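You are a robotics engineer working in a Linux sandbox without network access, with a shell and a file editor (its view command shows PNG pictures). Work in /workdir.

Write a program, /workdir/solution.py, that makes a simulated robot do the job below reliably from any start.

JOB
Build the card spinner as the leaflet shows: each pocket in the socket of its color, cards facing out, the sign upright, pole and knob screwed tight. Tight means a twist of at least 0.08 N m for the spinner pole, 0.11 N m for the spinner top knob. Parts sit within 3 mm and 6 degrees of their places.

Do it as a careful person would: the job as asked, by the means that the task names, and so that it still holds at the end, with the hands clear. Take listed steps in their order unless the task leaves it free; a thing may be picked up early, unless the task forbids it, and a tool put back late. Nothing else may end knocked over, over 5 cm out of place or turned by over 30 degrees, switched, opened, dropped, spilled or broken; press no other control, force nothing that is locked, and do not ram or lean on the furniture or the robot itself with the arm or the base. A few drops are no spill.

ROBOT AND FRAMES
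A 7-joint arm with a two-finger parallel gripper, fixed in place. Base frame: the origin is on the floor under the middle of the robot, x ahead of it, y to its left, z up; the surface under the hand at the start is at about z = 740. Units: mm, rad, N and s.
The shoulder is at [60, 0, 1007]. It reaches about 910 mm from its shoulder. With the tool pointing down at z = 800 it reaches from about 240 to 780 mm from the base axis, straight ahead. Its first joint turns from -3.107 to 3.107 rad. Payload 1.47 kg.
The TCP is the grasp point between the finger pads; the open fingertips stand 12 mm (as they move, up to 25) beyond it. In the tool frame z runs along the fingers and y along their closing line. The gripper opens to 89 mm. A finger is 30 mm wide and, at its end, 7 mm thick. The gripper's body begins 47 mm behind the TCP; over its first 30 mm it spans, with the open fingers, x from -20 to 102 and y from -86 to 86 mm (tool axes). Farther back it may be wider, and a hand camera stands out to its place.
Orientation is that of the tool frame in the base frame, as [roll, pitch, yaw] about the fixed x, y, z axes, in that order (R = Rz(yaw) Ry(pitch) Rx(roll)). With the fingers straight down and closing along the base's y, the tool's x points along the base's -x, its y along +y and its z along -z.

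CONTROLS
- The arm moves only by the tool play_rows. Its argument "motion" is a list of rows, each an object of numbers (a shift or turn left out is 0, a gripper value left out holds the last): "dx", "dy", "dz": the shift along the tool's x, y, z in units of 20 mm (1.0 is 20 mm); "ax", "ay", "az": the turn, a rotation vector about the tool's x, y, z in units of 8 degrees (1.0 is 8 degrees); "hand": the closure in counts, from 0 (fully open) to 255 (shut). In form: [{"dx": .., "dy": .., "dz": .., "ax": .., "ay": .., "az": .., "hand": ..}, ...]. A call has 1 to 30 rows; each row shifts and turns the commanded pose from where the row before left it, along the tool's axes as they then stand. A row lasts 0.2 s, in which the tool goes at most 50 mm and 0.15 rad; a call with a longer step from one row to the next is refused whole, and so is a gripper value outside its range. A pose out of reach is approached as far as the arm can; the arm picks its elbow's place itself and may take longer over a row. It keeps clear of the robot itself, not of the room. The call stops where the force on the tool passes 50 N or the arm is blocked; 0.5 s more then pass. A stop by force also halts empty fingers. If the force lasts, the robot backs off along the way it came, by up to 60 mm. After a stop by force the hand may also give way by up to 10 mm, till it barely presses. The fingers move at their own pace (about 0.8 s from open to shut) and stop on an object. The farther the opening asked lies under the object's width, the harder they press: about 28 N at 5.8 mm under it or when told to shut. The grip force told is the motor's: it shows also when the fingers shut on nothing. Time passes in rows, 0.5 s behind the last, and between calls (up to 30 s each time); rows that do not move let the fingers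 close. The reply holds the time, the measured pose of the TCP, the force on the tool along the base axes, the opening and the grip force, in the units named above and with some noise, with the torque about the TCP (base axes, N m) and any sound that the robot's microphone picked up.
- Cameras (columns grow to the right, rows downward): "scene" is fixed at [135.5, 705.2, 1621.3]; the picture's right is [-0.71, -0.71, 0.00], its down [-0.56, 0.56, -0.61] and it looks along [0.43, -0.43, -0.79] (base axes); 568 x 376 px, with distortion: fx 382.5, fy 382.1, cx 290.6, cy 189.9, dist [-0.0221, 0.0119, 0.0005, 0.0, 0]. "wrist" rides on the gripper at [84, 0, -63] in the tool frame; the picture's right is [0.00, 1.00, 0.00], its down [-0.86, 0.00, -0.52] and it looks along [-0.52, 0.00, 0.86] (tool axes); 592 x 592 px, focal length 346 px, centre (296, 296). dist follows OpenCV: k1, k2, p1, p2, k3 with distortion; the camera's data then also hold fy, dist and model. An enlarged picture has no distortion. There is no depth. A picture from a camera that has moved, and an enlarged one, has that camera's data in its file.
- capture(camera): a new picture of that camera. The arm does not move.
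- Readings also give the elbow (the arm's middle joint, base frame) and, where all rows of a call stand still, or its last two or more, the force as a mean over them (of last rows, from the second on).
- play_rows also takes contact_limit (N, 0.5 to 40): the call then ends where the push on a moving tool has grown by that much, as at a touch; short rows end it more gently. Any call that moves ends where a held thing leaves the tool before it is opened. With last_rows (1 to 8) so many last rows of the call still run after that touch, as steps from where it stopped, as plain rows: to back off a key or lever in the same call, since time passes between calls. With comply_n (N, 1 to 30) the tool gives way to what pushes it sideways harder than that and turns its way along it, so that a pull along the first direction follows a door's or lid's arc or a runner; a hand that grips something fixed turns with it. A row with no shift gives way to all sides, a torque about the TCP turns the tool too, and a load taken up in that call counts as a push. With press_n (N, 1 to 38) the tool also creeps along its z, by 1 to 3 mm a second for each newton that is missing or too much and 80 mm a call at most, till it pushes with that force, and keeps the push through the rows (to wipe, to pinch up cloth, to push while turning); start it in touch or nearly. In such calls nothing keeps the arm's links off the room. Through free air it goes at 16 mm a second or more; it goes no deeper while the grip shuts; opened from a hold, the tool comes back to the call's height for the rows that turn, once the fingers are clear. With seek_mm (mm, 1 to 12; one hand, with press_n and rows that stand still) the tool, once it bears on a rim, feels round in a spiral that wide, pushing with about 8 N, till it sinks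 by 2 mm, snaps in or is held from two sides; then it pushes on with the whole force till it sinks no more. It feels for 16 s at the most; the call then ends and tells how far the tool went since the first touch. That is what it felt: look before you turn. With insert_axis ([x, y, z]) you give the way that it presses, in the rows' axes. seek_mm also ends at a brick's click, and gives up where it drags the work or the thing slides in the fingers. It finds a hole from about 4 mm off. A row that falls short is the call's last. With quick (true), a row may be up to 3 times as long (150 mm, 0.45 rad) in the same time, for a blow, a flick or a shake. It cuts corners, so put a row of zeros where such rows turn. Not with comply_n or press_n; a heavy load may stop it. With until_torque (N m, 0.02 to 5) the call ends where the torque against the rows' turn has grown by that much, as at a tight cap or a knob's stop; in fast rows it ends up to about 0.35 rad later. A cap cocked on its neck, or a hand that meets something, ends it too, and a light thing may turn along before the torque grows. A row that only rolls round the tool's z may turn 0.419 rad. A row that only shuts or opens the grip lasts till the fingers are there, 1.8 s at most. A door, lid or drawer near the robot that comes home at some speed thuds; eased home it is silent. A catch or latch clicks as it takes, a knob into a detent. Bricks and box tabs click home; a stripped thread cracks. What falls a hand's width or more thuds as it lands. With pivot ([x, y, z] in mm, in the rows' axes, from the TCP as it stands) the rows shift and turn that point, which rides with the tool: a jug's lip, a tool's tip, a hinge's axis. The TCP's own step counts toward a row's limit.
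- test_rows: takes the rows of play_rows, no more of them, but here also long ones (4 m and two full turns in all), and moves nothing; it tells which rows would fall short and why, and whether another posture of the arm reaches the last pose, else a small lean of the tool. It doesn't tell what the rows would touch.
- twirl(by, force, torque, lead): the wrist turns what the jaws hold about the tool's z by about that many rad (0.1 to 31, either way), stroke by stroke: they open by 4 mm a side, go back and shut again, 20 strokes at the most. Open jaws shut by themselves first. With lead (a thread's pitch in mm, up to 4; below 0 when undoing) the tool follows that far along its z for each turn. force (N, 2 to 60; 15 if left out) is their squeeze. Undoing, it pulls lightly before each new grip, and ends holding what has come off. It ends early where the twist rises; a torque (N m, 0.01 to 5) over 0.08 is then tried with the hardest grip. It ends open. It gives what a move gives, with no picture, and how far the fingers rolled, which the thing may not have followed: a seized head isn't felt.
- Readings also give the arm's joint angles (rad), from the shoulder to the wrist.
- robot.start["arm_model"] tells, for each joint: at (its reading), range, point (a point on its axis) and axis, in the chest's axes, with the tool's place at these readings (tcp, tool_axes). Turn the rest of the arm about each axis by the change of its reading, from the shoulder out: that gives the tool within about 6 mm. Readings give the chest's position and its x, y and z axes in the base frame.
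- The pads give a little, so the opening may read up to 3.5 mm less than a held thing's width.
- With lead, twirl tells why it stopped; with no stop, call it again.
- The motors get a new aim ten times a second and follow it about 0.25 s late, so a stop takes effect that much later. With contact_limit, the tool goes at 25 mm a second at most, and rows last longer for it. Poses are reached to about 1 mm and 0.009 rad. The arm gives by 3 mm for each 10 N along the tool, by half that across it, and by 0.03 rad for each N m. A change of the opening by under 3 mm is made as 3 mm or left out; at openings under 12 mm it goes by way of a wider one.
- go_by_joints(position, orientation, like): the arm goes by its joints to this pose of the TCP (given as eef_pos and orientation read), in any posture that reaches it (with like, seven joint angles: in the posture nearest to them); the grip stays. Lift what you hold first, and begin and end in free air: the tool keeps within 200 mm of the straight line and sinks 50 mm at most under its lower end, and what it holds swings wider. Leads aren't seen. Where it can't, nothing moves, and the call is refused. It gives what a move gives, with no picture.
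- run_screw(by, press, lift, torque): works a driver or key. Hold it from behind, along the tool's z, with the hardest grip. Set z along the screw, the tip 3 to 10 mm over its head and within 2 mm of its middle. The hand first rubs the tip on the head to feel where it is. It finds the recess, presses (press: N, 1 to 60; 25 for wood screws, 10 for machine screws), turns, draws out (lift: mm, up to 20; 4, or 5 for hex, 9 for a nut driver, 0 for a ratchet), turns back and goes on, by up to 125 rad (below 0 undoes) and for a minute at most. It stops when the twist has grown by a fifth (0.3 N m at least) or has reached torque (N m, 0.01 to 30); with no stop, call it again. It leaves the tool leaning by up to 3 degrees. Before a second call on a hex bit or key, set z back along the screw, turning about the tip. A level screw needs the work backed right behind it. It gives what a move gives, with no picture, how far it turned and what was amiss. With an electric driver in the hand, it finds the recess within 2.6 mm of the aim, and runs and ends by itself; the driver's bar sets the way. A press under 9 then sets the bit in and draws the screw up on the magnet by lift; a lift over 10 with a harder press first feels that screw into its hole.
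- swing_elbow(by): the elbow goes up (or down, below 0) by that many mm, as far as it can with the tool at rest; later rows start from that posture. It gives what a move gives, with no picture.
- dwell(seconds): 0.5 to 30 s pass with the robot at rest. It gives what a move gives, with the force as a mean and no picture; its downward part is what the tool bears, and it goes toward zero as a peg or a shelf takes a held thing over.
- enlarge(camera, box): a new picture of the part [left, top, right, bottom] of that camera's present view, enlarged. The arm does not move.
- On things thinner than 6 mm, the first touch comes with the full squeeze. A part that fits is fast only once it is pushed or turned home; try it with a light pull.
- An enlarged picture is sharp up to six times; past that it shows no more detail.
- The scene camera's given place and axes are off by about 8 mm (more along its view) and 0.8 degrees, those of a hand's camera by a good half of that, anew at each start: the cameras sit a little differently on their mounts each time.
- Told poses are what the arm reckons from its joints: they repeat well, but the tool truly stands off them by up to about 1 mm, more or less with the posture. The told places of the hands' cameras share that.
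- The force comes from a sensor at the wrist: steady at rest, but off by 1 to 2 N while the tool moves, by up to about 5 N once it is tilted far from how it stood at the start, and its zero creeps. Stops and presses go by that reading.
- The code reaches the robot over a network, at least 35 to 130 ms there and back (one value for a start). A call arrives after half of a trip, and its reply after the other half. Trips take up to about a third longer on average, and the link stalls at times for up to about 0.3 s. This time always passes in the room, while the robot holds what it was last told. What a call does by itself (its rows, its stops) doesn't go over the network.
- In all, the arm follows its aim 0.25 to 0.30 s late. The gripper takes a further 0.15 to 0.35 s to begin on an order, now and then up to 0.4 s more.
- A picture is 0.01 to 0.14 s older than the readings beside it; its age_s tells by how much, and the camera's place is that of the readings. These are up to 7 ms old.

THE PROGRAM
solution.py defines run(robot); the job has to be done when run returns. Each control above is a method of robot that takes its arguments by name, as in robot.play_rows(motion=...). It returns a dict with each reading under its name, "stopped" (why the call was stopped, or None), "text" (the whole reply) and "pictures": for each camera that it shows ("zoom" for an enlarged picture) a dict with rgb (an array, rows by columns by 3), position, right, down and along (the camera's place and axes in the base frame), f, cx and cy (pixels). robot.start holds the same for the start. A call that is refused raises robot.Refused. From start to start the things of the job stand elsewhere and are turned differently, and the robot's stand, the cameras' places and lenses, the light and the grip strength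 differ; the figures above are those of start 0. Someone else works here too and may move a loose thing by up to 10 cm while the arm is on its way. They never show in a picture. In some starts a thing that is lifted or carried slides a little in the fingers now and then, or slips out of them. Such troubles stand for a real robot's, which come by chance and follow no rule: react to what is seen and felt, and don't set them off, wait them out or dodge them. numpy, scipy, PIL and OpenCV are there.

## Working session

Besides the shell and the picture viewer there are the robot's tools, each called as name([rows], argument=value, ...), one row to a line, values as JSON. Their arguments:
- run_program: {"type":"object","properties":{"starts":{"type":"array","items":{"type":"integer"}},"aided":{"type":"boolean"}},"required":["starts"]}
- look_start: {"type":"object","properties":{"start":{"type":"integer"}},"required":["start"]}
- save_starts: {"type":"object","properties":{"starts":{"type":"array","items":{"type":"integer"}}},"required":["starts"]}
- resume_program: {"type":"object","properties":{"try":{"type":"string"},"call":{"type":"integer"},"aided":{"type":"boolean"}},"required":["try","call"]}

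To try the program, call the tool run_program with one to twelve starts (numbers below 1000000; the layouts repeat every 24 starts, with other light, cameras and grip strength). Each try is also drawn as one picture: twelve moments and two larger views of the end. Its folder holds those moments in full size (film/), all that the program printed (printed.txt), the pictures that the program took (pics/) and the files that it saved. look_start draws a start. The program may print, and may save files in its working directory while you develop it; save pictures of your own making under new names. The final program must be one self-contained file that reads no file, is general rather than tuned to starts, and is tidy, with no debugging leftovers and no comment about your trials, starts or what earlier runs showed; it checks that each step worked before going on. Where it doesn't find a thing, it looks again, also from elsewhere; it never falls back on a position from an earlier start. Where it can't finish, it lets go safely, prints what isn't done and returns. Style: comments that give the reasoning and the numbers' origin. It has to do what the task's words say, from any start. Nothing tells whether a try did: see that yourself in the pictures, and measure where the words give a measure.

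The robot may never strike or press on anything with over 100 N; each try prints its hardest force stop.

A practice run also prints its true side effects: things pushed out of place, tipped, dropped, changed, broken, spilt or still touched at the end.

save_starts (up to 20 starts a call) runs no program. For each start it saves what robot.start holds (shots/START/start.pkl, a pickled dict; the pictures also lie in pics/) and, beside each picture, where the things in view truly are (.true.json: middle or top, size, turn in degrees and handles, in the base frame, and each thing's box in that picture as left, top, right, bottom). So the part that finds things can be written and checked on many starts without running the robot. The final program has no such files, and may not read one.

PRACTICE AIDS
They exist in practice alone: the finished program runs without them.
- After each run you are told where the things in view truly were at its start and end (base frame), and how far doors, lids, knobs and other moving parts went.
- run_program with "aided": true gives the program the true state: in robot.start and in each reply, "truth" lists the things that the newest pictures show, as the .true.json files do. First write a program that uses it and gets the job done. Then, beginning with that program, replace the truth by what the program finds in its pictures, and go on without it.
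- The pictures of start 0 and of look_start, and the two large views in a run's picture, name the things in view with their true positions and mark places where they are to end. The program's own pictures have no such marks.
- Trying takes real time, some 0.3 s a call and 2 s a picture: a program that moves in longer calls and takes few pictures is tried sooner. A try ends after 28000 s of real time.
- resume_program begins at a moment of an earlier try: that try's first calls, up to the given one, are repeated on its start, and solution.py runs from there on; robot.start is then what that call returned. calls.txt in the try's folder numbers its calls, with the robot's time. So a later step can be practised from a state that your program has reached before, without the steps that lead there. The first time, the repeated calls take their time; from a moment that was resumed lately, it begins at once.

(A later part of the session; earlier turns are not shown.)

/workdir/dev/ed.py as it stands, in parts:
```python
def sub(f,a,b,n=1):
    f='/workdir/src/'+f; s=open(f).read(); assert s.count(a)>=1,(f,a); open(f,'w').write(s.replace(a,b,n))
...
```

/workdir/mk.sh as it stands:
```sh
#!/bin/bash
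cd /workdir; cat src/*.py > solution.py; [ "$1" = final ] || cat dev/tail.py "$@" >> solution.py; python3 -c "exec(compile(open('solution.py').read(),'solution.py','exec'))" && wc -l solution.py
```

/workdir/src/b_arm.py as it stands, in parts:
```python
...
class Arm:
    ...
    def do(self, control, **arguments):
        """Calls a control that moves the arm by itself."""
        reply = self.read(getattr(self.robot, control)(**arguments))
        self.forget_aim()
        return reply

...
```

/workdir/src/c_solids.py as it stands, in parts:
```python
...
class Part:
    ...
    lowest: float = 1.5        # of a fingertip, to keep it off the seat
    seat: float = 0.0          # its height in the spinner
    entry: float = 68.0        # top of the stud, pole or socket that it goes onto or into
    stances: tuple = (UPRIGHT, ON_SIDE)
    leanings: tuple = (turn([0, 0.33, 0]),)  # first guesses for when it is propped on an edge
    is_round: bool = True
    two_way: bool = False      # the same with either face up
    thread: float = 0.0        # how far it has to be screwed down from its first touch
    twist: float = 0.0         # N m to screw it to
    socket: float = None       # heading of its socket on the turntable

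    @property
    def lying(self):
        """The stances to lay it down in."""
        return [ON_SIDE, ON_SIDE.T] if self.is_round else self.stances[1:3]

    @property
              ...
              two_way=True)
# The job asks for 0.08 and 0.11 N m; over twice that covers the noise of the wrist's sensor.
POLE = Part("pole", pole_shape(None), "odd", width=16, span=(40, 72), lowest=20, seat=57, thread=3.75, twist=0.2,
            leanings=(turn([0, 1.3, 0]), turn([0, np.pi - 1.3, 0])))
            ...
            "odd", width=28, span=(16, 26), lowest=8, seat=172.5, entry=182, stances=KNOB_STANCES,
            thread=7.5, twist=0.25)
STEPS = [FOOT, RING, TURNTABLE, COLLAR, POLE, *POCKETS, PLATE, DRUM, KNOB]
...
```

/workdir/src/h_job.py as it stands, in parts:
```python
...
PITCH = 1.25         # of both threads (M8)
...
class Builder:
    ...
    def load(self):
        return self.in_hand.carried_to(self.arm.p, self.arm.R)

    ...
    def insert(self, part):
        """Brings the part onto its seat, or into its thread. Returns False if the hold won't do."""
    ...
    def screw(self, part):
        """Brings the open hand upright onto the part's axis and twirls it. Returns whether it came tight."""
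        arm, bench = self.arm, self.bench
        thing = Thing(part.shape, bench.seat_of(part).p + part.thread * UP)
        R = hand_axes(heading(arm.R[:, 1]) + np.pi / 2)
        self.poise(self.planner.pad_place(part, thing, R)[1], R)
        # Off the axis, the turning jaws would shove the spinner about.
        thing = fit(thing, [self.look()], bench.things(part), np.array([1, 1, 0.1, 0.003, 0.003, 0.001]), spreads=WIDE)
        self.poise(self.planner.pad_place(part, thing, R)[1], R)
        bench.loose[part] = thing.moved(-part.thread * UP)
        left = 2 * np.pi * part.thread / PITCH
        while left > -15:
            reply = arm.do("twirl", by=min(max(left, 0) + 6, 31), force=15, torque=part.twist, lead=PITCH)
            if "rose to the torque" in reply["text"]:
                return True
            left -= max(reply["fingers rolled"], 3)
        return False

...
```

```bash
cd /workdir && grep -h "twirl" runs/019_*/out.txt runs/015_*/out.txt | sed -E 's/F \[[^]]*\]//; s/the twist at the wrist rose to the torque asked for/TIGHT/' | cut -c1-170; python3 - <<'E'
import pickle
L=pickle.load(open('runs/019_start160/log.pkl','rb'))
for k in (169,170,171,172,207):
    n,kw,e=L[k]; print(k,kw,e['time'],e['wrist_torque'],e['finger_force'],e['joint angles'])
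print(L[172][2]['text'])
E
```

```text
      #173 twirl [521.4, 166.9, 888.5]  o 24.3 ['fingers rolled: 17.802', 'strokes: 7']
      #174 twirl [520.9, 166.9, 888.4]  o 24.3 ['fingers rolled: 0.192', 'strokes: 2', 'stopped: TIGHT']
      #432 twirl [520.7, 167.2, 966.2]  o 41.7 ['fingers rolled: 19.897', 'strokes: 7']
      #433 twirl [521.0, 167.2, 963.2]  o 41.7 ['fingers rolled: 15.708', 'strokes: 6']
      #434 twirl [521.1, 167.1, 963.1]  o 42.0 ['fingers rolled: 1.588', 'strokes: 3', 'stopped: TIGHT']
      #181 twirl [570.9, 151.7, 888.2]  o 24.4 ['fingers rolled: 17.977', 'strokes: 7']
      #182 twirl [571.1, 149.7, 887.8]  o 24.4 ['fingers rolled: 6.877', 'strokes: 5']
      #183 twirl [569.9, 151.4, 887.6]  o 24.4 ['fingers rolled: 4.049', 'strokes: 5', 'stopped: TIGHT']
      #508 twirl [570.7, 151.2, 965.6]  o 40.8 ['fingers rolled: 16.581', 'strokes: 6']
      #509 twirl [570.2, 151.2, 962.9]  o 40.8 ['fingers rolled: 15.708', 'strokes: 6']
      #510 twirl [570.9, 151.4, 962.1]  o 40.4 ['fingers rolled: 4.503', 'strokes: 5', 'stopped: TIGHT']
      #175 twirl [625.5, 254.5, 889.5]  o 24.3 ['fingers rolled: 18.151', 'strokes: 7']
      #176 twirl [625.9, 253.3, 889.4]  o 24.3 ['fingers rolled: 0.017', 'strokes: 2', 'stopped: TIGHT']
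      #458 twirl [625.1, 253.7, 964.9]  o 41.4 ['fingers rolled: 16.755', 'strokes: 6']
      #459 twirl [625.1, 253.2, 961.2]  o 41.4 ['fingers rolled: 15.882', 'strokes: 6']
      #460 twirl [625.1, 253.3, 961.5]  o 41.0 ['fingers rolled: 4.608', 'strokes: 4', 'stopped: TIGHT']
      #160 twirl [596.4, 158.9, 889.8]  o 24.3 ['fingers rolled: 17.977', 'strokes: 7']
      #161 twirl [596.9, 159.3, 889.4]  o 24.9 ['fingers rolled: 3.56', 'strokes: 5', 'stopped: TIGHT']
      #451 twirl [597.2, 159.6, 964.9]  o 41.2 ['fingers rolled: 20.246', 'strokes: 7']
      #452 twirl [595.7, 158.8, 962.5]  o 41.2 ['fingers rolled: 15.359', 'strokes: 6']
      #453 twirl [596.5, 159.9, 962.6]  o 40.9 ['fingers rolled: 1.553', 'strokes: 3', 'stopped: TIGHT']
      #234 twirl [566.7, 358.3, 890.8]  o 24.4 ['fingers rolled: 18.151', 'strokes: 7']
      #235 twirl [566.6, 358.0, 891.2]  o 24.4 ['fingers rolled: 0.017', 'strokes: 2', 'stopped: TIGHT']
      #498 twirl [566.3, 357.6, 965.3]  o 41.6 ['fingers rolled: 16.755', 'strokes: 6']
      #499 twirl [566.4, 357.4, 963.2]  o 41.6 ['fingers rolled: 15.882', 'strokes: 6']
      #500 twirl [566.6, 357.6, 962.7]  o 41.9 ['fingers rolled: 4.59', 'strokes: 4', 'stopped: TIGHT']
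      #185 twirl [565.3, 221.2, 889.3]  o 24.4 ['fingers rolled: 17.977', 'strokes: 7']
      #186 twirl [565.8, 221.0, 889.2]  o 24.4 ['fingers rolled: 0.175', 'strokes: 2', 'stopped: TIGHT']
      #438 twirl [565.3, 220.7, 962.8]  o 41.6 ['fingers rolled: 19.722', 'strokes: 7']
      #439 twirl [564.9, 220.5, 960.0]  o 41.6 ['fingers rolled: 15.708', 'strokes: 6']
      #440 twirl [564.6, 221.8, 960.3]  o 42.0 ['fingers rolled: 1.571', 'strokes: 3', 'stopped: TIGHT']
      #224 twirl [570.8, 158.6, 890.6]  o 24.8 ['fingers rolled: 17.977', 'strokes: 7']
      #225 twirl [570.8, 158.6, 890.7]  o 24.4 ['fingers rolled: 0.559', 'strokes: 2', 'stopped: TIGHT']
      #517 twirl [571.1, 158.6, 965.4]  o 40.8 ['fingers rolled: 16.581', 'strokes: 6']
      #518 twirl [570.7, 158.5, 962.0]  o 40.8 ['fingers rolled: 15.708', 'strokes: 6']
      #519 twirl [571.2, 158.6, 962.1]  o 40.4 ['fingers rolled: 4.643', 'strokes: 4', 'stopped: TIGHT']
      #169 twirl [572.2, 188.7, 890.1]  o 24.3 ['fingers rolled: 17.977', 'strokes: 7']
      #170 twirl [572.4, 188.9, 889.9]  o 24.7 ['fingers rolled: 6.877', 'strokes: 4']
      #171 twirl [571.5, 189.4, 889.3]  o 24.3 ['fingers rolled: 6.004', 'strokes: 4']
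      #172 twirl [573.0, 187.8, 888.5]  o 24.7 ['fingers rolled: 6.004', 'strokes: 6']
      #207 twirl [572.5, 188.5, 892.6]  o 24.7 ['fingers rolled: 2.95', 'strokes: 4', 'stopped: TIGHT']
      #504 twirl [572.2, 188.6, 963.7]  o 40.7 ['fingers rolled: 16.581', 'strokes: 6']
      #505 twirl [571.8, 188.4, 961.6]  o 40.7 ['fingers rolled: 15.708', 'strokes: 6']
      #506 twirl [572.8, 188.9, 962.2]  o 40.3 ['fingers rolled: 4.503', 'strokes: 5', 'stopped: TIGHT']
      #181 twirl [623.8, 233.7, 890.7]  o 24.4 ['fingers rolled: 18.5', 'strokes: 7']
      #182 twirl [624.3, 233.8, 889.7]  o 24.8 ['fingers rolled: 6.353', 'strokes: 5']
      #183 twirl [623.8, 233.8, 889.1]  o 24.4 ['fingers rolled: 2.775', 'strokes: 4', 'stopped: TIGHT']
      #564 twirl [623.8, 233.7, 963.3]  o 41.6 ['fingers rolled: 20.42', 'strokes: 7']
      #565 twirl [623.3, 233.3, 960.5]  o 41.6 ['fingers rolled: 15.533', 'strokes: 6']
      #566 twirl [624.2, 233.5, 959.4]  o 41.2 ['fingers rolled: 1.902', 'strokes: 3', 'stopped: TIGHT']
      #345 twirl [626.7, 268.0, 890.8]  o 24.5 ['fingers rolled: 18.675', 'strokes: 7']
      #346 twirl [626.6, 267.9, 890.7]  o 24.5 ['fingers rolled: 0.017', 'strokes: 2', 'stopped: TIGHT']
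      #645 twirl [626.4, 267.8, 965.0]  o 41.3 ['fingers rolled: 20.42', 'strokes: 7']
      #646 twirl [626.6, 267.4, 961.9]  o 40.8 ['fingers rolled: 15.533', 'strokes: 6']
      #647 twirl [626.8, 266.8, 961.3]  o 40.3 ['fingers rolled: 2.443', 'strokes: 3', 'stopped: TIGHT']
      #179 twirl [646.5, 246.6, 891.1]  o 25.0 ['fingers rolled: 18.326', 'strokes: 7']
      #180 twirl [646.3, 246.4, 891.0]  o 25.0 ['fingers rolled: 3.194', 'strokes: 5', 'stopped: TIGHT']
      #805 twirl [646.8, 246.6, 965.1]  o 41.3 ['fingers rolled: 20.246', 'strokes: 7']
      #806 twirl [645.8, 246.4, 961.8]  o 41.3 ['fingers rolled: 15.708', 'strokes: 6']
      #807 twirl [646.2, 246.8, 961.3]  o 40.3 ['fingers rolled: 1.484', 'strokes: 3', 'stopped: TIGHT']
      #244 twirl [684.1, 149.6, 890.3]  o 24.3 ['fingers rolled: 18.675', 'strokes: 7']
      #245 twirl [684.5, 149.2, 890.4]  o 24.8 ['fingers rolled: 6.178', 'strokes: 5']
      #246 twirl [685.2, 149.4, 889.4]  o 24.3 ['fingers rolled: 6.004', 'strokes: 4']
      #247 twirl [684.2, 149.8, 890.2]  o 24.8 ['fingers rolled: 2.932', 'strokes: 4', 'stopped: TIGHT']
      #508 twirl [685.2, 150.0, 964.5]  o 41.3 ['fingers rolled: 20.071', 'strokes: 7']
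      #509 twirl [685.0, 149.9, 962.0]  o 41.3 ['fingers rolled: 15.533', 'strokes: 6']
      #510 twirl [684.8, 150.0, 961.6]  o 40.8 ['fingers rolled: 1.885', 'strokes: 4', 'stopped: TIGHT']
      #189 twirl [578.0, 340.5, 889.7]  o 24.8 ['fingers rolled: 18.675', 'strokes: 7']
      #190 twirl [578.0, 339.9, 889.4]  o 24.4 ['fingers rolled: 4.241', 'strokes: 5', 'stopped: TIGHT']
      #454 twirl [577.6, 340.8, 965.4]  o 41.6 ['fingers rolled: 16.93', 'strokes: 6']
      #455 twirl [577.3, 340.1, 963.9]  o 41.2 ['fingers rolled: 15.708', 'strokes: 6']
      #456 twirl [576.5, 340.9, 963.7]  o 40.8 ['fingers rolled: 5.515', 'strokes: 4', 'stopped: TIGHT']
      #429 twirl [595.7, 271.7, 889.4]  o 24.5 ['fingers rolled: 18.326', 'strokes: 7']
      #430 twirl [595.3, 271.3, 889.4]  o 24.5 ['fingers rolled: 1.117', 'strokes: 2', 'stopped: TIGHT']
      #719 twirl [595.6, 271.2, 965.8]  o 41.2 ['fingers rolled: 16.93', 'strokes: 6']
      #720 twirl [595.6, 271.1, 964.0]  o 41.2 ['fingers rolled: 15.708', 'strokes: 6']
      #721 twirl [595.7, 271.3, 963.7]  o 40.9 ['fingers rolled: 5.044', 'strokes: 4', 'stopped: TIGHT']
      #256 twirl [660.0, 230.8, 890.2]  o 24.4 ['fingers rolled: 18.675', 'strokes: 7']
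      #257 twirl [660.0, 230.8, 890.4]  o 24.4 ['fingers rolled: 0.017', 'strokes: 2', 'stopped: TIGHT']
      #564 twirl [660.1, 231.1, 965.3]  o 40.9 ['fingers rolled: 20.071', 'strokes: 7']
      #565 twirl [659.9, 230.9, 962.8]  o 40.9 ['fingers rolled: 15.533', 'strokes: 6']
      #566 twirl [659.2, 231.2, 961.8]  o 40.3 ['fingers rolled: 2.025', 'strokes: 3', 'stopped: TIGHT']
169 {'by': 24.84955592153876, 'force': 15, 'torque': 0.2, 'lead': 1.25} 308.6 [-0.01, -0.04, 0.0] 0.0 [0.581, 0.328, -0.25, 1.862, 0.093, 0.949, 2.805]
170 {'by': 6.872555921538758, 'force': 15, 'torque': 0.2, 'lead': 1.25} 347.5 [0.0, -0.08, 0.0] 0.1 [0.269, 0.323, 0.096, 1.861, -0.049, 0.949, 0.349]
171 {'by': 6, 'force': 15, 'torque': 0.2, 'lead': 1.25} 379.4 [0.0, -0.07, 0.0] 0.0 [0.232, 0.318, 0.14, 1.873, -0.075, 0.935, 0.087]
172 {'by': 6, 'force': 15, 'torque': 0.2, 'lead': 1.25} 419.4 [0.0, -0.07, 0.0] 0.1 [0.436, 0.316, -0.091, 1.874, 0.024, 0.929, 1.822]
207 {'by': 24.84955592153876, 'force': 15, 'torque': 0.2, 'lead': 1.25} 486.0 [0.05, -0.1, 0.01] 0.0 [0.323, 0.326, 0.033, 1.841, -0.016, 0.976, 0.654]
time: 419.4
eef_pos: [573.0, 187.8, 888.5]
orientation: [-3.117, -0.001, -1.487]
contact_force: [-0.5, 0.1, 0.1]
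mean force: [-0.96, -0.41, 0.14]
wrist_torque: [0.0, -0.07, 0.0]
opening: 24.7
finger_force: 0.1
joint angles: [0.436, 0.316, -0.091, 1.874, 0.024, 0.929, 1.822]
elbow: [190.2, 54.9, 1268.9]
chest position: [0.0, -0.1, 1007.1]
chest axes: [[1.0, 0.0, 0.0], [0.0, 1.0, 0.0], [0.0, 0.0, 1.0]]
fingers rolled: 6.004
strokes: 6
```

```bash
cd /workdir && cat dev/ed.py && python3 - <<'E'
import sys; sys.path.insert(0,'dev')
from ed import *
sub('h_job.py','''            reply = arm.do("twirl", by=min(max(left, 0) + 6, 31), force=15, torque=part.twist, lead=PITCH)
''','''            # Twice the job's twist covers the sensor's noise; a thin part may slip in the jaws before that.
            torque = part.twist * (2 if left > -5 else 1.5)
            reply = arm.do("twirl", by=min(max(left, 0) + 6, 31), force=15, torque=torque, lead=PITCH)
''')
sub('h_job.py','while left > -15:','while left > -18:')
sub('c_solids.py','''# The job asks for 0.08 and 0.11 N m; over twice that covers the noise of the wrist's sensor.
''','')
sub('c_solids.py','thread=3.75, twist=0.2,','thread=3.75, twist=0.08,')
sub('c_solids.py','thread=7.5, twist=0.25)','thread=7.5, twist=0.11)')
sub('c_solids.py','# N m to screw it to','# N m at which the job calls it tight')
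E
./mk.sh
```

```text
def sub(f,a,b,n=1):
    f='/workdir/src/'+f; s=open(f).read(); assert s.count(a)>=1,(f,a); open(f,'w').write(s.replace(a,b,n))
def between(f,a,b,new):
    f='/workdir/src/'+f; s=open(f).read(); i=s.index(a); j=s.index(b,i+1) if b else len(s); open(f,'w').write(s[:i]+new+s[j:])
2017 solution.py
```

run_program(starts=[161,162,163,164,166,148,184], aided=true)

```text
start 161: the program ran to its end; ended at 816 s after 457 calls; force stops 0; side effects: none; picture: runs/020_start161/film.png
truly, at the start (base frame, mm): spinner foot middle [432.0, 314.0, 783.0], turned -172.0 degrees; bearing ring middle [611.0, 200.0, 754.0], turned -8.0 degrees; spinner turntable middle [652.0, 517.0, 758.0], turned 140.0 degrees; brass collar middle [604.0, 372.0, 754.0], turned -178.0 degrees; red card pocket middle [664.0, 100.0, 791.0], turned -91.0 degrees; yellow card pocket middle [555.0, 156.0, 791.0], turned -91.0 degrees; green card pocket middle [662.0, -15.0, 791.0], turned -91.0 degrees; blue card pocket middle [553.0, 41.0, 791.0], turned -91.0 degrees; sign plate middle [382.0, 619.0, 753.0], turned -17.0 degrees; sign drum middle [604.0, 30.0, 766.0], turned 169.0 degrees; spinner pole middle [457.0, -18.0, 824.0], turned -91.0 degrees; spinner top knob middle [588.0, 275.0, 763.0], turned 52.0 degrees; pole peg holder middle [457.0, -18.0, 760.0], turned -91.0 degrees; grey project mat middle [571.0, 306.0, 744.0], turned -91.0 degrees
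truly, at the end (base frame, mm): spinner turntable middle [433.0, 315.0, 786.0], turned 86.0 degrees; brass collar middle [433.0, 315.0, 801.0], turned -173.0 degrees; red card pocket middle [488.0, 311.0, 824.0], turned 86.0 degrees; yellow card pocket middle [437.0, 369.0, 824.0], turned 176.0 degrees; green card pocket middle [379.0, 318.0, 824.0], turned -94.0 degrees; blue card pocket middle [430.0, 261.0, 824.0], turned -4.0 degrees; sign plate middle [433.0, 315.0, 882.0], turned -43.0 degrees; sign drum middle [432.0, 315.0, 904.0], turned 177.0 degrees; spinner pole middle [433.0, 315.0, 869.0], turned -63.0 degrees; spinner top knob middle [433.0, 315.0, 939.0], turned 131.0 degrees; grey project mat middle [571.0, 306.0, 744.0], turned -91.0 degrees; pole peg holder middle [457.0, -18.0, 760.0], turned -91.0 degrees
The spinner is built.
calls 458 real 907 cpu 93

start 162: the program ran to its end; ended at 864 s after 461 calls; force stops 0; side effects: none; picture: runs/020_start162/film.png
truly, at the start (base frame, mm): spinner foot middle [383.0, 200.0, 783.0], turned 2.0 degrees; bearing ring middle [676.0, 216.0, 754.0], turned 119.0 degrees; spinner turntable middle [588.0, 371.0, 758.0], turned 9.0 degrees; brass collar middle [337.0, 87.0, 754.0], turned -3.0 degrees; red card pocket middle [610.0, -28.0, 791.0], turned -91.0 degrees; yellow card pocket middle [501.0, 29.0, 791.0], turned -91.0 degrees; green card pocket middle [608.0, -143.0, 791.0], turned -91.0 degrees; blue card pocket middle [499.0, -85.0, 791.0], turned -91.0 degrees; sign plate middle [385.0, 444.0, 753.0], turned 71.0 degrees; sign drum middle [434.0, -17.0, 766.0], turned -167.0 degrees; spinner pole middle [403.0, -144.0, 824.0], turned -91.0 degrees; spinner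 top knob middle [554.0, -9.0, 763.0], turned -150.0 degrees; grey project mat middle [519.0, 179.0, 744.0], turned -91.0 degrees; pole peg holder middle [403.0, -144.0, 760.0], turned -91.0 degrees
truly, at the end (base frame, mm): spinner turntable middle [383.0, 200.0, 786.0], turned -23.0 degrees; brass collar middle [384.0, 200.0, 801.0], turned 87.0 degrees; red card pocket middle [362.0, 150.0, 824.0], turned -23.0 degrees; yellow card pocket middle [433.0, 179.0, 824.0], turned 67.0 degrees; green card pocket middle [405.0, 250.0, 824.0], turned 157.0 degrees; blue card pocket middle [334.0, 222.0, 824.0], turned -113.0 degrees; sign plate middle [383.0, 200.0, 882.0], turned 54.0 degrees; sign drum middle [383.0, 200.0, 904.0], turned -172.0 degrees; spinner pole middle [383.0, 200.0, 869.0], turned -37.0 degrees; spinner top knob middle [383.0, 200.0, 939.0], turned 123.0 degrees; grey project mat middle [519.0, 179.0, 744.0], turned -91.0 degrees
The spinner is built.
calls 462 real 972 cpu 116

start 163: the program ran to its end; ended at 932 s after 519 calls; force stops 0; side effects: none; picture: runs/020_start163/film.png
truly, at the start (base frame, mm): spinner foot middle [628.0, 233.0, 783.0], turned -90.0 degrees; bearing ring middle [544.0, 613.0, 754.0], turned 167.0 degrees; spinner turntable middle [695.0, 502.0, 758.0], turned -7.0 degrees; brass collar middle [455.0, 188.0, 754.0], turned 12.0 degrees; red card pocket middle [724.0, 29.0, 791.0], turned -90.0 degrees; yellow card pocket middle [614.0, 83.0, 791.0], turned -90.0 degrees; green card pocket middle [725.0, -86.0, 791.0], turned -90.0 degrees; blue card pocket middle [615.0, -32.0, 791.0], turned -90.0 degrees; sign plate middle [459.0, 529.0, 753.0], turned -81.0 degrees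; sign drum middle [564.0, 3.0, 766.0], turned -4.0 degrees; spinner pole middle [520.0, -92.0, 824.0], turned -90.0 degrees; spinner top knob middle [451.0, -60.0, 763.0], turned 108.0 degrees; pole peg holder middle [520.0, -92.0, 760.0], turned -90.0 degrees
truly, at the end (base frame, mm): spinner foot middle [628.0, 233.0, 783.0], turned -90.0 degrees; spinner turntable middle [629.0, 233.0, 786.0], turned 53.0 degrees; brass collar middle [629.0, 233.0, 801.0], turned 9.0 degrees; red card pocket middle [672.0, 200.0, 824.0], turned 53.0 degrees; yellow card pocket middle [661.0, 276.0, 824.0], turned 143.0 degrees; green card pocket middle [585.0, 266.0, 824.0], turned -127.0 degrees; blue card pocket middle [595.0, 190.0, 824.0], turned -37.0 degrees; sign plate middle [628.0, 233.0, 882.0], turned -82.0 degrees; sign drum middle [628.0, 233.0, 904.0], turned 1.0 degrees; spinner pole middle [628.0, 233.0, 869.0], turned -85.0 degrees; spinner top knob middle [628.0, 233.0, 939.0], turned 133.0 degrees; grey project mat middle [628.0, 233.0, 744.0], turned -90.0 degrees; card spinner leaflet middle [968.0, 290.0, 873.0], turned -92.0 degrees; pole peg holder middle [520.0, -92.0, 760.0], turned -90.0 degrees
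bearing ring: the fingers didn't close on it
The spinner is built.
calls 520 real 1053 cpu 121

start 164: the program ran to its end; ended at 855 s after 465 calls; force stops 0; side effects: none; picture: runs/020_start164/film.png
truly, at the start (base frame, mm): spinner foot middle [476.0, 249.0, 783.0], turned -94.0 degrees; bearing ring middle [616.0, 201.0, 754.0], turned -51.0 degrees; spinner turntable middle [641.0, 540.0, 758.0], turned 98.0 degrees; brass collar middle [685.0, 377.0, 754.0], turned 66.0 degrees; red card pocket middle [617.0, 55.0, 791.0], turned -90.0 degrees; yellow card pocket middle [507.0, 110.0, 791.0], turned -90.0 degrees; green card pocket middle [617.0, -60.0, 791.0], turned -90.0 degrees; blue card pocket middle [507.0, -5.0, 791.0], turned -90.0 degrees; sign plate middle [386.0, 554.0, 753.0], turned -90.0 degrees; sign drum middle [508.0, 376.0, 766.0], turned -75.0 degrees; spinner pole middle [412.0, -65.0, 824.0], turned -90.0 degrees; spinner top knob middle [348.0, -119.0, 763.0], turned 172.0 degrees; grey project mat middle [522.0, 260.0, 744.0], turned -90.0 degrees
truly, at the end (base frame, mm): spinner foot middle [476.0, 249.0, 783.0], turned -94.0 degrees; spinner turntable middle [477.0, 249.0, 786.0], turned 166.0 degrees; brass collar middle [476.0, 249.0, 801.0], turned 63.0 degrees; red card pocket middle [490.0, 302.0, 824.0], turned 166.0 degrees; yellow card pocket middle [424.0, 262.0, 824.0], turned -104.0 degrees; green card pocket middle [463.0, 196.0, 824.0], turned -14.0 degrees; blue card pocket middle [529.0, 235.0, 824.0], turned 76.0 degrees; sign plate middle [476.0, 249.0, 882.0], turned -95.0 degrees; sign drum middle [476.0, 249.0, 904.0], turned -83.0 degrees; spinner pole middle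 [476.0, 249.0, 869.0], turned -77.0 degrees; spinner top knob middle [476.0, 249.0, 939.0], turned 77.0 degrees; grey project mat middle [522.0, 260.0, 744.0], turned -90.0 degrees; pole peg holder middle [412.0, -65.0, 760.0], turned -90.0 degrees
The spinner is built.
calls 466 real 989 cpu 116

start 166: the program ran to its end; ended at 838 s after 471 calls; force stops 0; side effects: none; picture: runs/020_start166/film.png
truly, at the start (base frame, mm): spinner foot middle [579.0, 295.0, 783.0], turned -91.0 degrees; bearing ring middle [409.0, 539.0, 754.0], turned 101.0 degrees; spinner turntable middle [567.0, 646.0, 758.0], turned 76.0 degrees; brass collar middle [428.0, 281.0, 754.0], turned 22.0 degrees; red card pocket middle [672.0, 88.0, 791.0], turned -91.0 degrees; yellow card pocket middle [562.0, 145.0, 791.0], turned -91.0 degrees; green card pocket middle [670.0, -27.0, 791.0], turned -91.0 degrees; blue card pocket middle [561.0, 30.0, 791.0], turned -91.0 degrees; sign plate middle [422.0, 350.0, 753.0], turned 47.0 degrees; sign drum middle [723.0, 252.0, 766.0], turned -29.0 degrees; spinner pole middle [465.0, -29.0, 824.0], turned -91.0 degrees; spinner top knob middle [722.0, 63.0, 763.0], turned -132.0 degrees; pole peg holder middle [465.0, -29.0, 760.0], turned -91.0 degrees; grey project mat middle [579.0, 295.0, 744.0], turned -91.0 degrees
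truly, at the end (base frame, mm): spinner turntable middle [579.0, 295.0, 786.0], turned 164.0 degrees; brass collar middle [579.0, 295.0, 801.0], turned 13.0 degrees; red card pocket middle [595.0, 347.0, 824.0], turned 164.0 degrees; yellow card pocket middle [527.0, 310.0, 824.0], turned -106.0 degrees; green card pocket middle [564.0, 242.0, 824.0], turned -16.0 degrees; blue card pocket middle [632.0, 280.0, 824.0], turned 74.0 degrees; sign plate middle [579.0, 295.0, 882.0], turned 34.0 degrees; sign drum middle [579.0, 295.0, 904.0], turned -35.0 degrees; spinner pole middle [579.0, 295.0, 869.0], turned -86.0 degrees; spinner top knob middle [579.0, 295.0, 939.0], turned 160.0 degrees; grey project mat middle [579.0, 295.0, 744.0], turned -91.0 degrees; card spinner leaflet middle [934.0, 313.0, 873.0], turned -91.0 degrees; pole peg holder middle [465.0, -29.0, 760.0], turned -91.0 degrees
The spinner is built.
calls 472 real 957 cpu 101

start 148: the program ran to its end; ended at 911 s after 500 calls; force stops 0; side effects: none; picture: runs/020_start148/film.png
truly, at the start (base frame, mm): spinner foot middle [664.0, 306.0, 783.0], turned 73.0 degrees; bearing ring middle [404.0, 375.0, 754.0], turned -37.0 degrees; spinner turntable middle [689.0, 513.0, 758.0], turned 103.0 degrees; brass collar middle [433.0, 303.0, 754.0], turned 39.0 degrees; red card pocket middle [667.0, 105.0, 791.0], turned -90.0 degrees; yellow card pocket middle [557.0, 160.0, 791.0], turned -90.0 degrees; green card pocket middle [667.0, -10.0, 791.0], turned -90.0 degrees; blue card pocket middle [557.0, 45.0, 791.0], turned -90.0 degrees; sign plate middle [486.0, 657.0, 753.0], turned 90.0 degrees; sign drum middle [454.0, 479.0, 766.0], turned -49.0 degrees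; spinner pole middle [462.0, -15.0, 824.0], turned -90.0 degrees; spinner top knob middle [525.0, -111.0, 756.0], turned -102.0 degrees; pole peg holder middle [462.0, -15.0, 760.0], turned -90.0 degrees
truly, at the end (base frame, mm): spinner foot middle [653.0, 301.0, 783.0], turned 73.0 degrees; spinner turntable middle [654.0, 300.0, 786.0], turned 163.0 degrees; brass collar middle [653.0, 301.0, 801.0], turned 36.0 degrees; red card pocket middle [670.0, 352.0, 824.0], turned 163.0 degrees; yellow card pocket middle [602.0, 317.0, 824.0], turned -107.0 degrees; green card pocket middle [637.0, 248.0, 824.0], turned -17.0 degrees; blue card pocket middle [706.0, 284.0, 824.0], turned 73.0 degrees; sign plate middle [653.0, 300.0, 882.0], turned 56.0 degrees; sign drum middle [653.0, 301.0, 904.0], turned -55.0 degrees; spinner pole middle [653.0, 301.0, 869.0], turned -88.0 degrees; spinner top knob middle [653.0, 301.0, 939.0], turned 179.0 degrees; grey project mat middle [572.0, 310.0, 744.0], turned -90.0 degrees; card spinner leaflet middle [905.0, 296.0, 873.0], turned -89.0 degrees
The spinner is built.
calls 501 real 1032 cpu 112

start 184: the program ran to its end; ended at 853 s after 480 calls; force stops 0; side effects: none; picture: runs/020_start184/film.png
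truly, at the start (base frame, mm): spinner foot middle [572.0, 189.0, 783.0], turned -92.0 degrees; bearing ring middle [401.0, 197.0, 754.0], turned -169.0 degrees; spinner turntable middle [633.0, 425.0, 758.0], turned -143.0 degrees; brass collar middle [724.0, 196.0, 754.0], turned -144.0 degrees; red card pocket middle [661.0, -19.0, 791.0], turned -92.0 degrees; yellow card pocket middle [553.0, 39.0, 791.0], turned -92.0 degrees; green card pocket middle [658.0, -134.0, 791.0], turned -92.0 degrees; blue card pocket middle [550.0, -76.0, 791.0], turned -92.0 degrees; sign plate middle [453.0, 579.0, 753.0], turned -41.0 degrees; sign drum middle [573.0, -151.0, 766.0], turned 93.0 degrees; spinner pole middle [453.0, -133.0, 824.0], turned -92.0 degrees; spinner top knob middle [504.0, -48.0, 763.0], turned 18.0 degrees; pole peg holder middle [453.0, -133.0, 760.0], turned -92.0 degrees
truly, at the end (base frame, mm): spinner foot middle [572.0, 189.0, 783.0], turned -92.0 degrees; spinner turntable middle [572.0, 189.0, 786.0], turned -115.0 degrees; brass collar middle [572.0, 188.0, 801.0], turned -138.0 degrees; red card pocket middle [522.0, 212.0, 824.0], turned -115.0 degrees; yellow card pocket middle [549.0, 140.0, 824.0], turned -25.0 degrees; green card pocket middle [621.0, 166.0, 824.0], turned 65.0 degrees; blue card pocket middle [595.0, 238.0, 824.0], turned 155.0 degrees; sign plate middle [572.0, 189.0, 882.0], turned -74.0 degrees; sign drum middle [572.0, 189.0, 904.0], turned 102.0 degrees; spinner pole middle [572.0, 189.0, 869.0], turned -81.0 degrees; spinner top knob middle [572.0, 189.0, 939.0], turned 118.0 degrees; grey project mat middle [572.0, 189.0, 744.0], turned -92.0 degrees; card spinner leaflet middle [929.0, 168.0, 873.0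], turned -91.0 degrees; pole peg holder middle [453.0, -133.0, 760.0], turned -92.0 degrees
The spinner is built.
calls 481 real 951 cpu 111
```

```bash
cd /workdir && grep -h "twirl" runs/020_*/out.txt | sed -E 's/F \[[^]]*\]//; s/the twist at the wrist rose to the torque asked for/TIGHT/; s/\[[0-9., ]*\]  o [0-9.]*//; s/fingers rolled: //; s/strokes: //; s/twirl//' | tr -s ' ' | tr '\n' ' ' | sed 's/TIGHT.\]/TIGHT\n/g'; grep -n twirl runs/020_start184/calls.txt | cut -c1-150;  grep -n twirl runs/020_start162/calls.txt | cut -c1-150
cat > solution.py <<'E'
import numpy as np
def run(robot):
    r = robot.play_rows(motion=[{"hand": 255}])
    r = robot.play_rows(motion=[{"hand": 255}] * 3)
    zero = r["wrist_torque"][2]
    out = []
    for k in range(22):
        r = robot.play_rows(motion=[{"az": -0.09}, {}, {}])
        out.append(round(r["wrist_torque"][2] - zero, 2))
    print("opening", r["opening"], "grip", r["finger_force"], "undo torque per 0.7 deg", out)
E
```

```text
 #203 ['18.151', '7']  #204 ['0.297', '2', 'stopped: TIGHT
  #483 ['17.104', '6']  #484 ['15.708', '6']  #485 ['4.014', '5', 'stopped: TIGHT
  #173 ['17.802', '7']  #174 ['0.192', '2', 'stopped: TIGHT
  #441 ['16.232', '6']  #442 ['15.708', '6']  #443 ['4.957', '4', 'stopped: TIGHT
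  #180 ['17.977', '7']  #181 ['0.035', '2', 'stopped: TIGHT
  #445 ['16.232', '6']  #446 ['15.882', '6']  #447 ['4.8', '4', 'stopped: TIGHT
  #213 ['18.151', '7']  #214 ['0.017', '2', 'stopped: TIGHT
  #503 ['16.755', '6']  #504 ['15.882', '6']  #505 ['4.154', '4', 'stopped: TIGHT
  #162 ['17.802', '7']  #163 ['0.367', '2', 'stopped: TIGHT
  #449 ['16.232', '6']  #450 ['15.708', '6']  #451 ['5.061', '4', 'stopped: TIGHT
  #181 ['18.326', '7']  #182 ['0.017', '2', 'stopped: TIGHT
  #455 ['16.755', '6']  #456 ['15.882', '6']  #457 ['4.608', '4', 'stopped: TIGHT
  #171 ['17.977', '7']  #172 ['0.035', '2', 'stopped: TIGHT
  #464 ['16.581', '6']  #465 ['15.708', '6']  #466 ['4.608', '4', 'stopped: TIGHT
 171:171 301.7 s twirl
172:172 322.1 s twirl
464:464 739.7 s twirl
465:465 801.2 s twirl
466:466 836.7 s twirl
180:180 332.3 s twirl
181:181 352.6 s twirl
445:445 749.6 s twirl
446:446 811.4 s twirl
447:447 848.2 s twirl
```

resume_program(try="020_start184", call=172)

```text
start 184: the program ran to its end; ended at 351 s after 24 calls; force stops 0; side effects: cs pole is still touched; picture: runs/021_start184/film.png
truly, at the start (base frame, mm): spinner foot middle [572.0, 189.0, 783.0], turned -92.0 degrees; bearing ring middle [401.0, 197.0, 754.0], turned -169.0 degrees; spinner turntable middle [633.0, 425.0, 758.0], turned -143.0 degrees; brass collar middle [724.0, 196.0, 754.0], turned -144.0 degrees; red card pocket middle [661.0, -19.0, 791.0], turned -92.0 degrees; yellow card pocket middle [553.0, 39.0, 791.0], turned -92.0 degrees; green card pocket middle [658.0, -134.0, 791.0], turned -92.0 degrees; blue card pocket middle [550.0, -76.0, 791.0], turned -92.0 degrees; sign plate middle [453.0, 579.0, 753.0], turned -41.0 degrees; sign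 drum middle [573.0, -151.0, 766.0], turned 93.0 degrees; spinner pole middle [453.0, -133.0, 824.0], turned -92.0 degrees; spinner top knob middle [504.0, -48.0, 763.0], turned 18.0 degrees; pole peg holder middle [453.0, -133.0, 760.0], turned -92.0 degrees
truly, at the end (base frame, mm): spinner foot middle [572.0, 189.0, 783.0], turned -91.0 degrees; spinner turntable middle [572.0, 188.0, 786.0], turned -115.0 degrees; brass collar middle [572.0, 189.0, 801.0], turned -138.0 degrees; red card pocket middle [661.0, -19.0, 791.0], turned -92.0 degrees; yellow card pocket middle [553.0, 39.0, 791.0], turned -92.0 degrees; blue card pocket middle [550.0, -76.0, 791.0], turned -92.0 degrees; sign plate middle [453.0, 579.0, 753.0], turned -41.0 degrees; sign drum middle [573.0, -151.0, 766.0], turned 93.0 degrees; spinner pole middle [572.0, 189.0, 869.0], turned -74.0 degrees; spinner top knob middle [504.0, -48.0, 763.0], turned 18.0 degrees; grey project mat middle [572.0, 189.0, 744.0], turned -92.0 degrees; card spinner leaflet middle [929.0, 168.0, 873.0], turned -91.0 degrees; pole peg holder middle [453.0, -133.0, 760.0], turned -92.0 degrees
opening 15.6 grip 25.5 undo torque per 0.7 deg [-0.03, -0.02, -0.04, -0.06, -0.06, -0.08, -0.09, -0.1, -0.11, -0.1, -0.1, -0.11, -0.12, -0.12, -0.1, -0.12, -0.12, -0.11, -0.12, -0.1, -0.12, -0.13]
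```

resume_program(try="020_start184", call=466)

```text
start 184: the program ran to its end; ended at 866 s after 24 calls; force stops 0; side effects: cs knob is still touched; picture: runs/022_start184/film.png
truly, at the start (base frame, mm): spinner foot middle [572.0, 189.0, 783.0], turned -92.0 degrees; bearing ring middle [401.0, 197.0, 754.0], turned -169.0 degrees; spinner turntable middle [633.0, 425.0, 758.0], turned -143.0 degrees; brass collar middle [724.0, 196.0, 754.0], turned -144.0 degrees; red card pocket middle [661.0, -19.0, 791.0], turned -92.0 degrees; yellow card pocket middle [553.0, 39.0, 791.0], turned -92.0 degrees; green card pocket middle [658.0, -134.0, 791.0], turned -92.0 degrees; blue card pocket middle [550.0, -76.0, 791.0], turned -92.0 degrees; sign plate middle [453.0, 579.0, 753.0], turned -41.0 degrees; sign drum middle [573.0, -151.0, 766.0], turned 93.0 degrees; spinner pole middle [453.0, -133.0, 824.0], turned -92.0 degrees; spinner top knob middle [504.0, -48.0, 763.0], turned 18.0 degrees; pole peg holder middle [453.0, -133.0, 760.0], turned -92.0 degrees
truly, at the end (base frame, mm): spinner foot middle [572.0, 189.0, 783.0], turned -91.0 degrees; spinner turntable middle [572.0, 189.0, 786.0], turned -115.0 degrees; brass collar middle [572.0, 188.0, 801.0], turned -138.0 degrees; red card pocket middle [522.0, 212.0, 824.0], turned -115.0 degrees; yellow card pocket middle [549.0, 140.0, 824.0], turned -25.0 degrees; green card pocket middle [621.0, 166.0, 824.0], turned 65.0 degrees; blue card pocket middle [595.0, 238.0, 824.0], turned 156.0 degrees; sign plate middle [572.0, 189.0, 883.0], turned -59.0 degrees; sign drum middle [572.0, 189.0, 904.0], turned 117.0 degrees; spinner pole middle [572.0, 189.0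, 869.0], turned -65.0 degrees; spinner top knob middle [572.0, 189.0, 939.0], turned 134.0 degrees; grey project mat middle [572.0, 189.0, 744.0], turned -92.0 degrees; card spinner leaflet middle [929.0, 168.0, 873.0], turned -91.0 degrees; pole peg holder middle [453.0, -133.0, 760.0], turned -92.0 degrees
opening 28.1 grip 26.5 undo torque per 0.7 deg [-0.16, -0.14, -0.15, -0.14, -0.14, -0.15, -0.14, -0.15, -0.14, -0.11, -0.13, -0.12, -0.11, -0.12, -0.11, -0.11, -0.1, -0.1, -0.1, -0.09, -0.09, -0.09]
```

```bash
cd /workdir && ./mk.sh final && tail -12 solution.py && grep -n -B12 -A8 "didn't close" runs/020_start163/out.txt | cut -c1-200 | grep -i -E "truth|close|find"; grep -c "TRUTH moved" runs/019_*/out.txt runs/020_*/out.txt; grep -n -B8 -A14 "slipped" runs/019_start159/out.txt | cut -c1-200
```

```text
1926 solution.py
                setbacks[step] += 1
                self.let_go()


def run(robot):
    builder = Builder(robot)
    try:
        builder.build()
    except (Setback, robot.Refused) as why:
        print("Stopped:", why)
    undone = ", ".join(part.name for part in builder.undone())
    print("Not done: " + undone if undone else "The spinner is built.")
18-      TRUTH moved bearing ring [544.0, 613.0, 754.0] -> [541.0, 551.0, 754.0] yaw 156.0 tilt 0
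19-      TRUTH moved bearing ring [541.0, 551.0, 754.0] -> [540.0, 517.0, 754.0] yaw 155.0 tilt 0
21:bearing ring: the fingers didn't close on it
25-  find bearing ring True #68 t115
runs/019_start152/out.txt:0
runs/019_start153/out.txt:1
runs/019_start154/out.txt:0
runs/019_start156/out.txt:0
runs/019_start157/out.txt:2
runs/019_start158/out.txt:0
runs/019_start159/out.txt:0
runs/019_start160/out.txt:0
runs/020_start148/out.txt:0
runs/020_start161/out.txt:0
runs/020_start162/out.txt:0
runs/020_start163/out.txt:2
runs/020_start164/out.txt:2
runs/020_start166/out.txt:0
runs/020_start184/out.txt:0
34-  seated True 1.40 len 279 off [1.07 0.7  0.  ]
35-  confirmed bearing ring err [-1.9 -2.1  0. ] tilt 0/0 #78 t130
36-== turntable #78 t130 cpu 38
37-  refine turntable True 1.35 err [-0.5 -1.  -0.5] tilt 0/0 yaw 79.4/80 #83 t141
38-  refine turntable True 1.33 err [-0.2 -0.9 -0.6] tilt 1/0 yaw 79.4/80 #86 t150
39-  lower left 0.1 drift [-0.4  0.5] F [-0.3  0.2 -0.3]  #88 t159
40-  took turntable o 24.0 held [-6.21  0.44 31.7 ] err [ 0.7 -1.8 -1.2] tilt 0/0 yaw 79.4/80 lean -0 q [ 0.7   0.9   0.03  1.24 -0.03  1.01 -0.24] #92 t163
41-      #93 play_rows [558.8, 444.7, 886.0] F [-0.2, 0.3, 0.6] o 0.0 ['stopped in row 4: the held thing left the tool; the commanded pose is now the measured one']
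42:turntable: it slipped out of the fingers
43-== turntable #95 t166 cpu 58
44-   REFUSED go_by_joints it found no way there; nothing moved
45-  search turntable 3 views ['1.34', '0.34', '0.32'] err [-0.3 -1.9  0.2] tilt 0/0 yaw 77.8/78 #106 t179
46-  search turntable 5 views ['1.33', '0.31'] err [-0.3 -1.7 -0.2] tilt 0/0 yaw 77.7/78 #116 t195
47-  find turntable True #116 t195
48-  refine turntable True 1.32 err [ 0.1 -2.1 -0.6] tilt 0/0 yaw 77.6/78 #122 t208
49-  refine turntable True 1.31 err [ 0.4 -1.9 -0.5] tilt 1/0 yaw 77.7/78 #125 t216
50-  lower left 0.1 drift [-0.2 -0.2] F [-0.4 -0.2  0. ]  #128 t225
51-  took turntable o 25.6 held [-0.24  0.32 32.87] err [ 0.8 -1.7 -0.3] tilt 0/0 yaw 77.8/78 lean -1 q [ 0.71  0.89  0.02  1.27 -0.02  1.   -0.51] #132 t228
52-  hold 1.31 (was 1.27) shift [0.1 0.3 0.3] turn 0.3 err [-0.5 -0.8 -0.1] tilt 0/0 yaw 62.2/63 #136 t233
53-  spinner True 1.07 moved [0.9 1.2] err [-0.   0.1] yaw -1.0/63.0 #136 t233
54-  aim [0.6 0.3] rel err [1.1 1.2]
55-  hold 1.31 (was 1.29) shift [ 0.2 -0.1  0.2] turn 0.1 err [-0.5 -0.9 -0.2] tilt 0/0 yaw 62.2/63 #139 t236
56-  lower left 5.4 drift [ 0.1 -0.9] F [-1.4 -1.  -0.6] touch #141 t240
```

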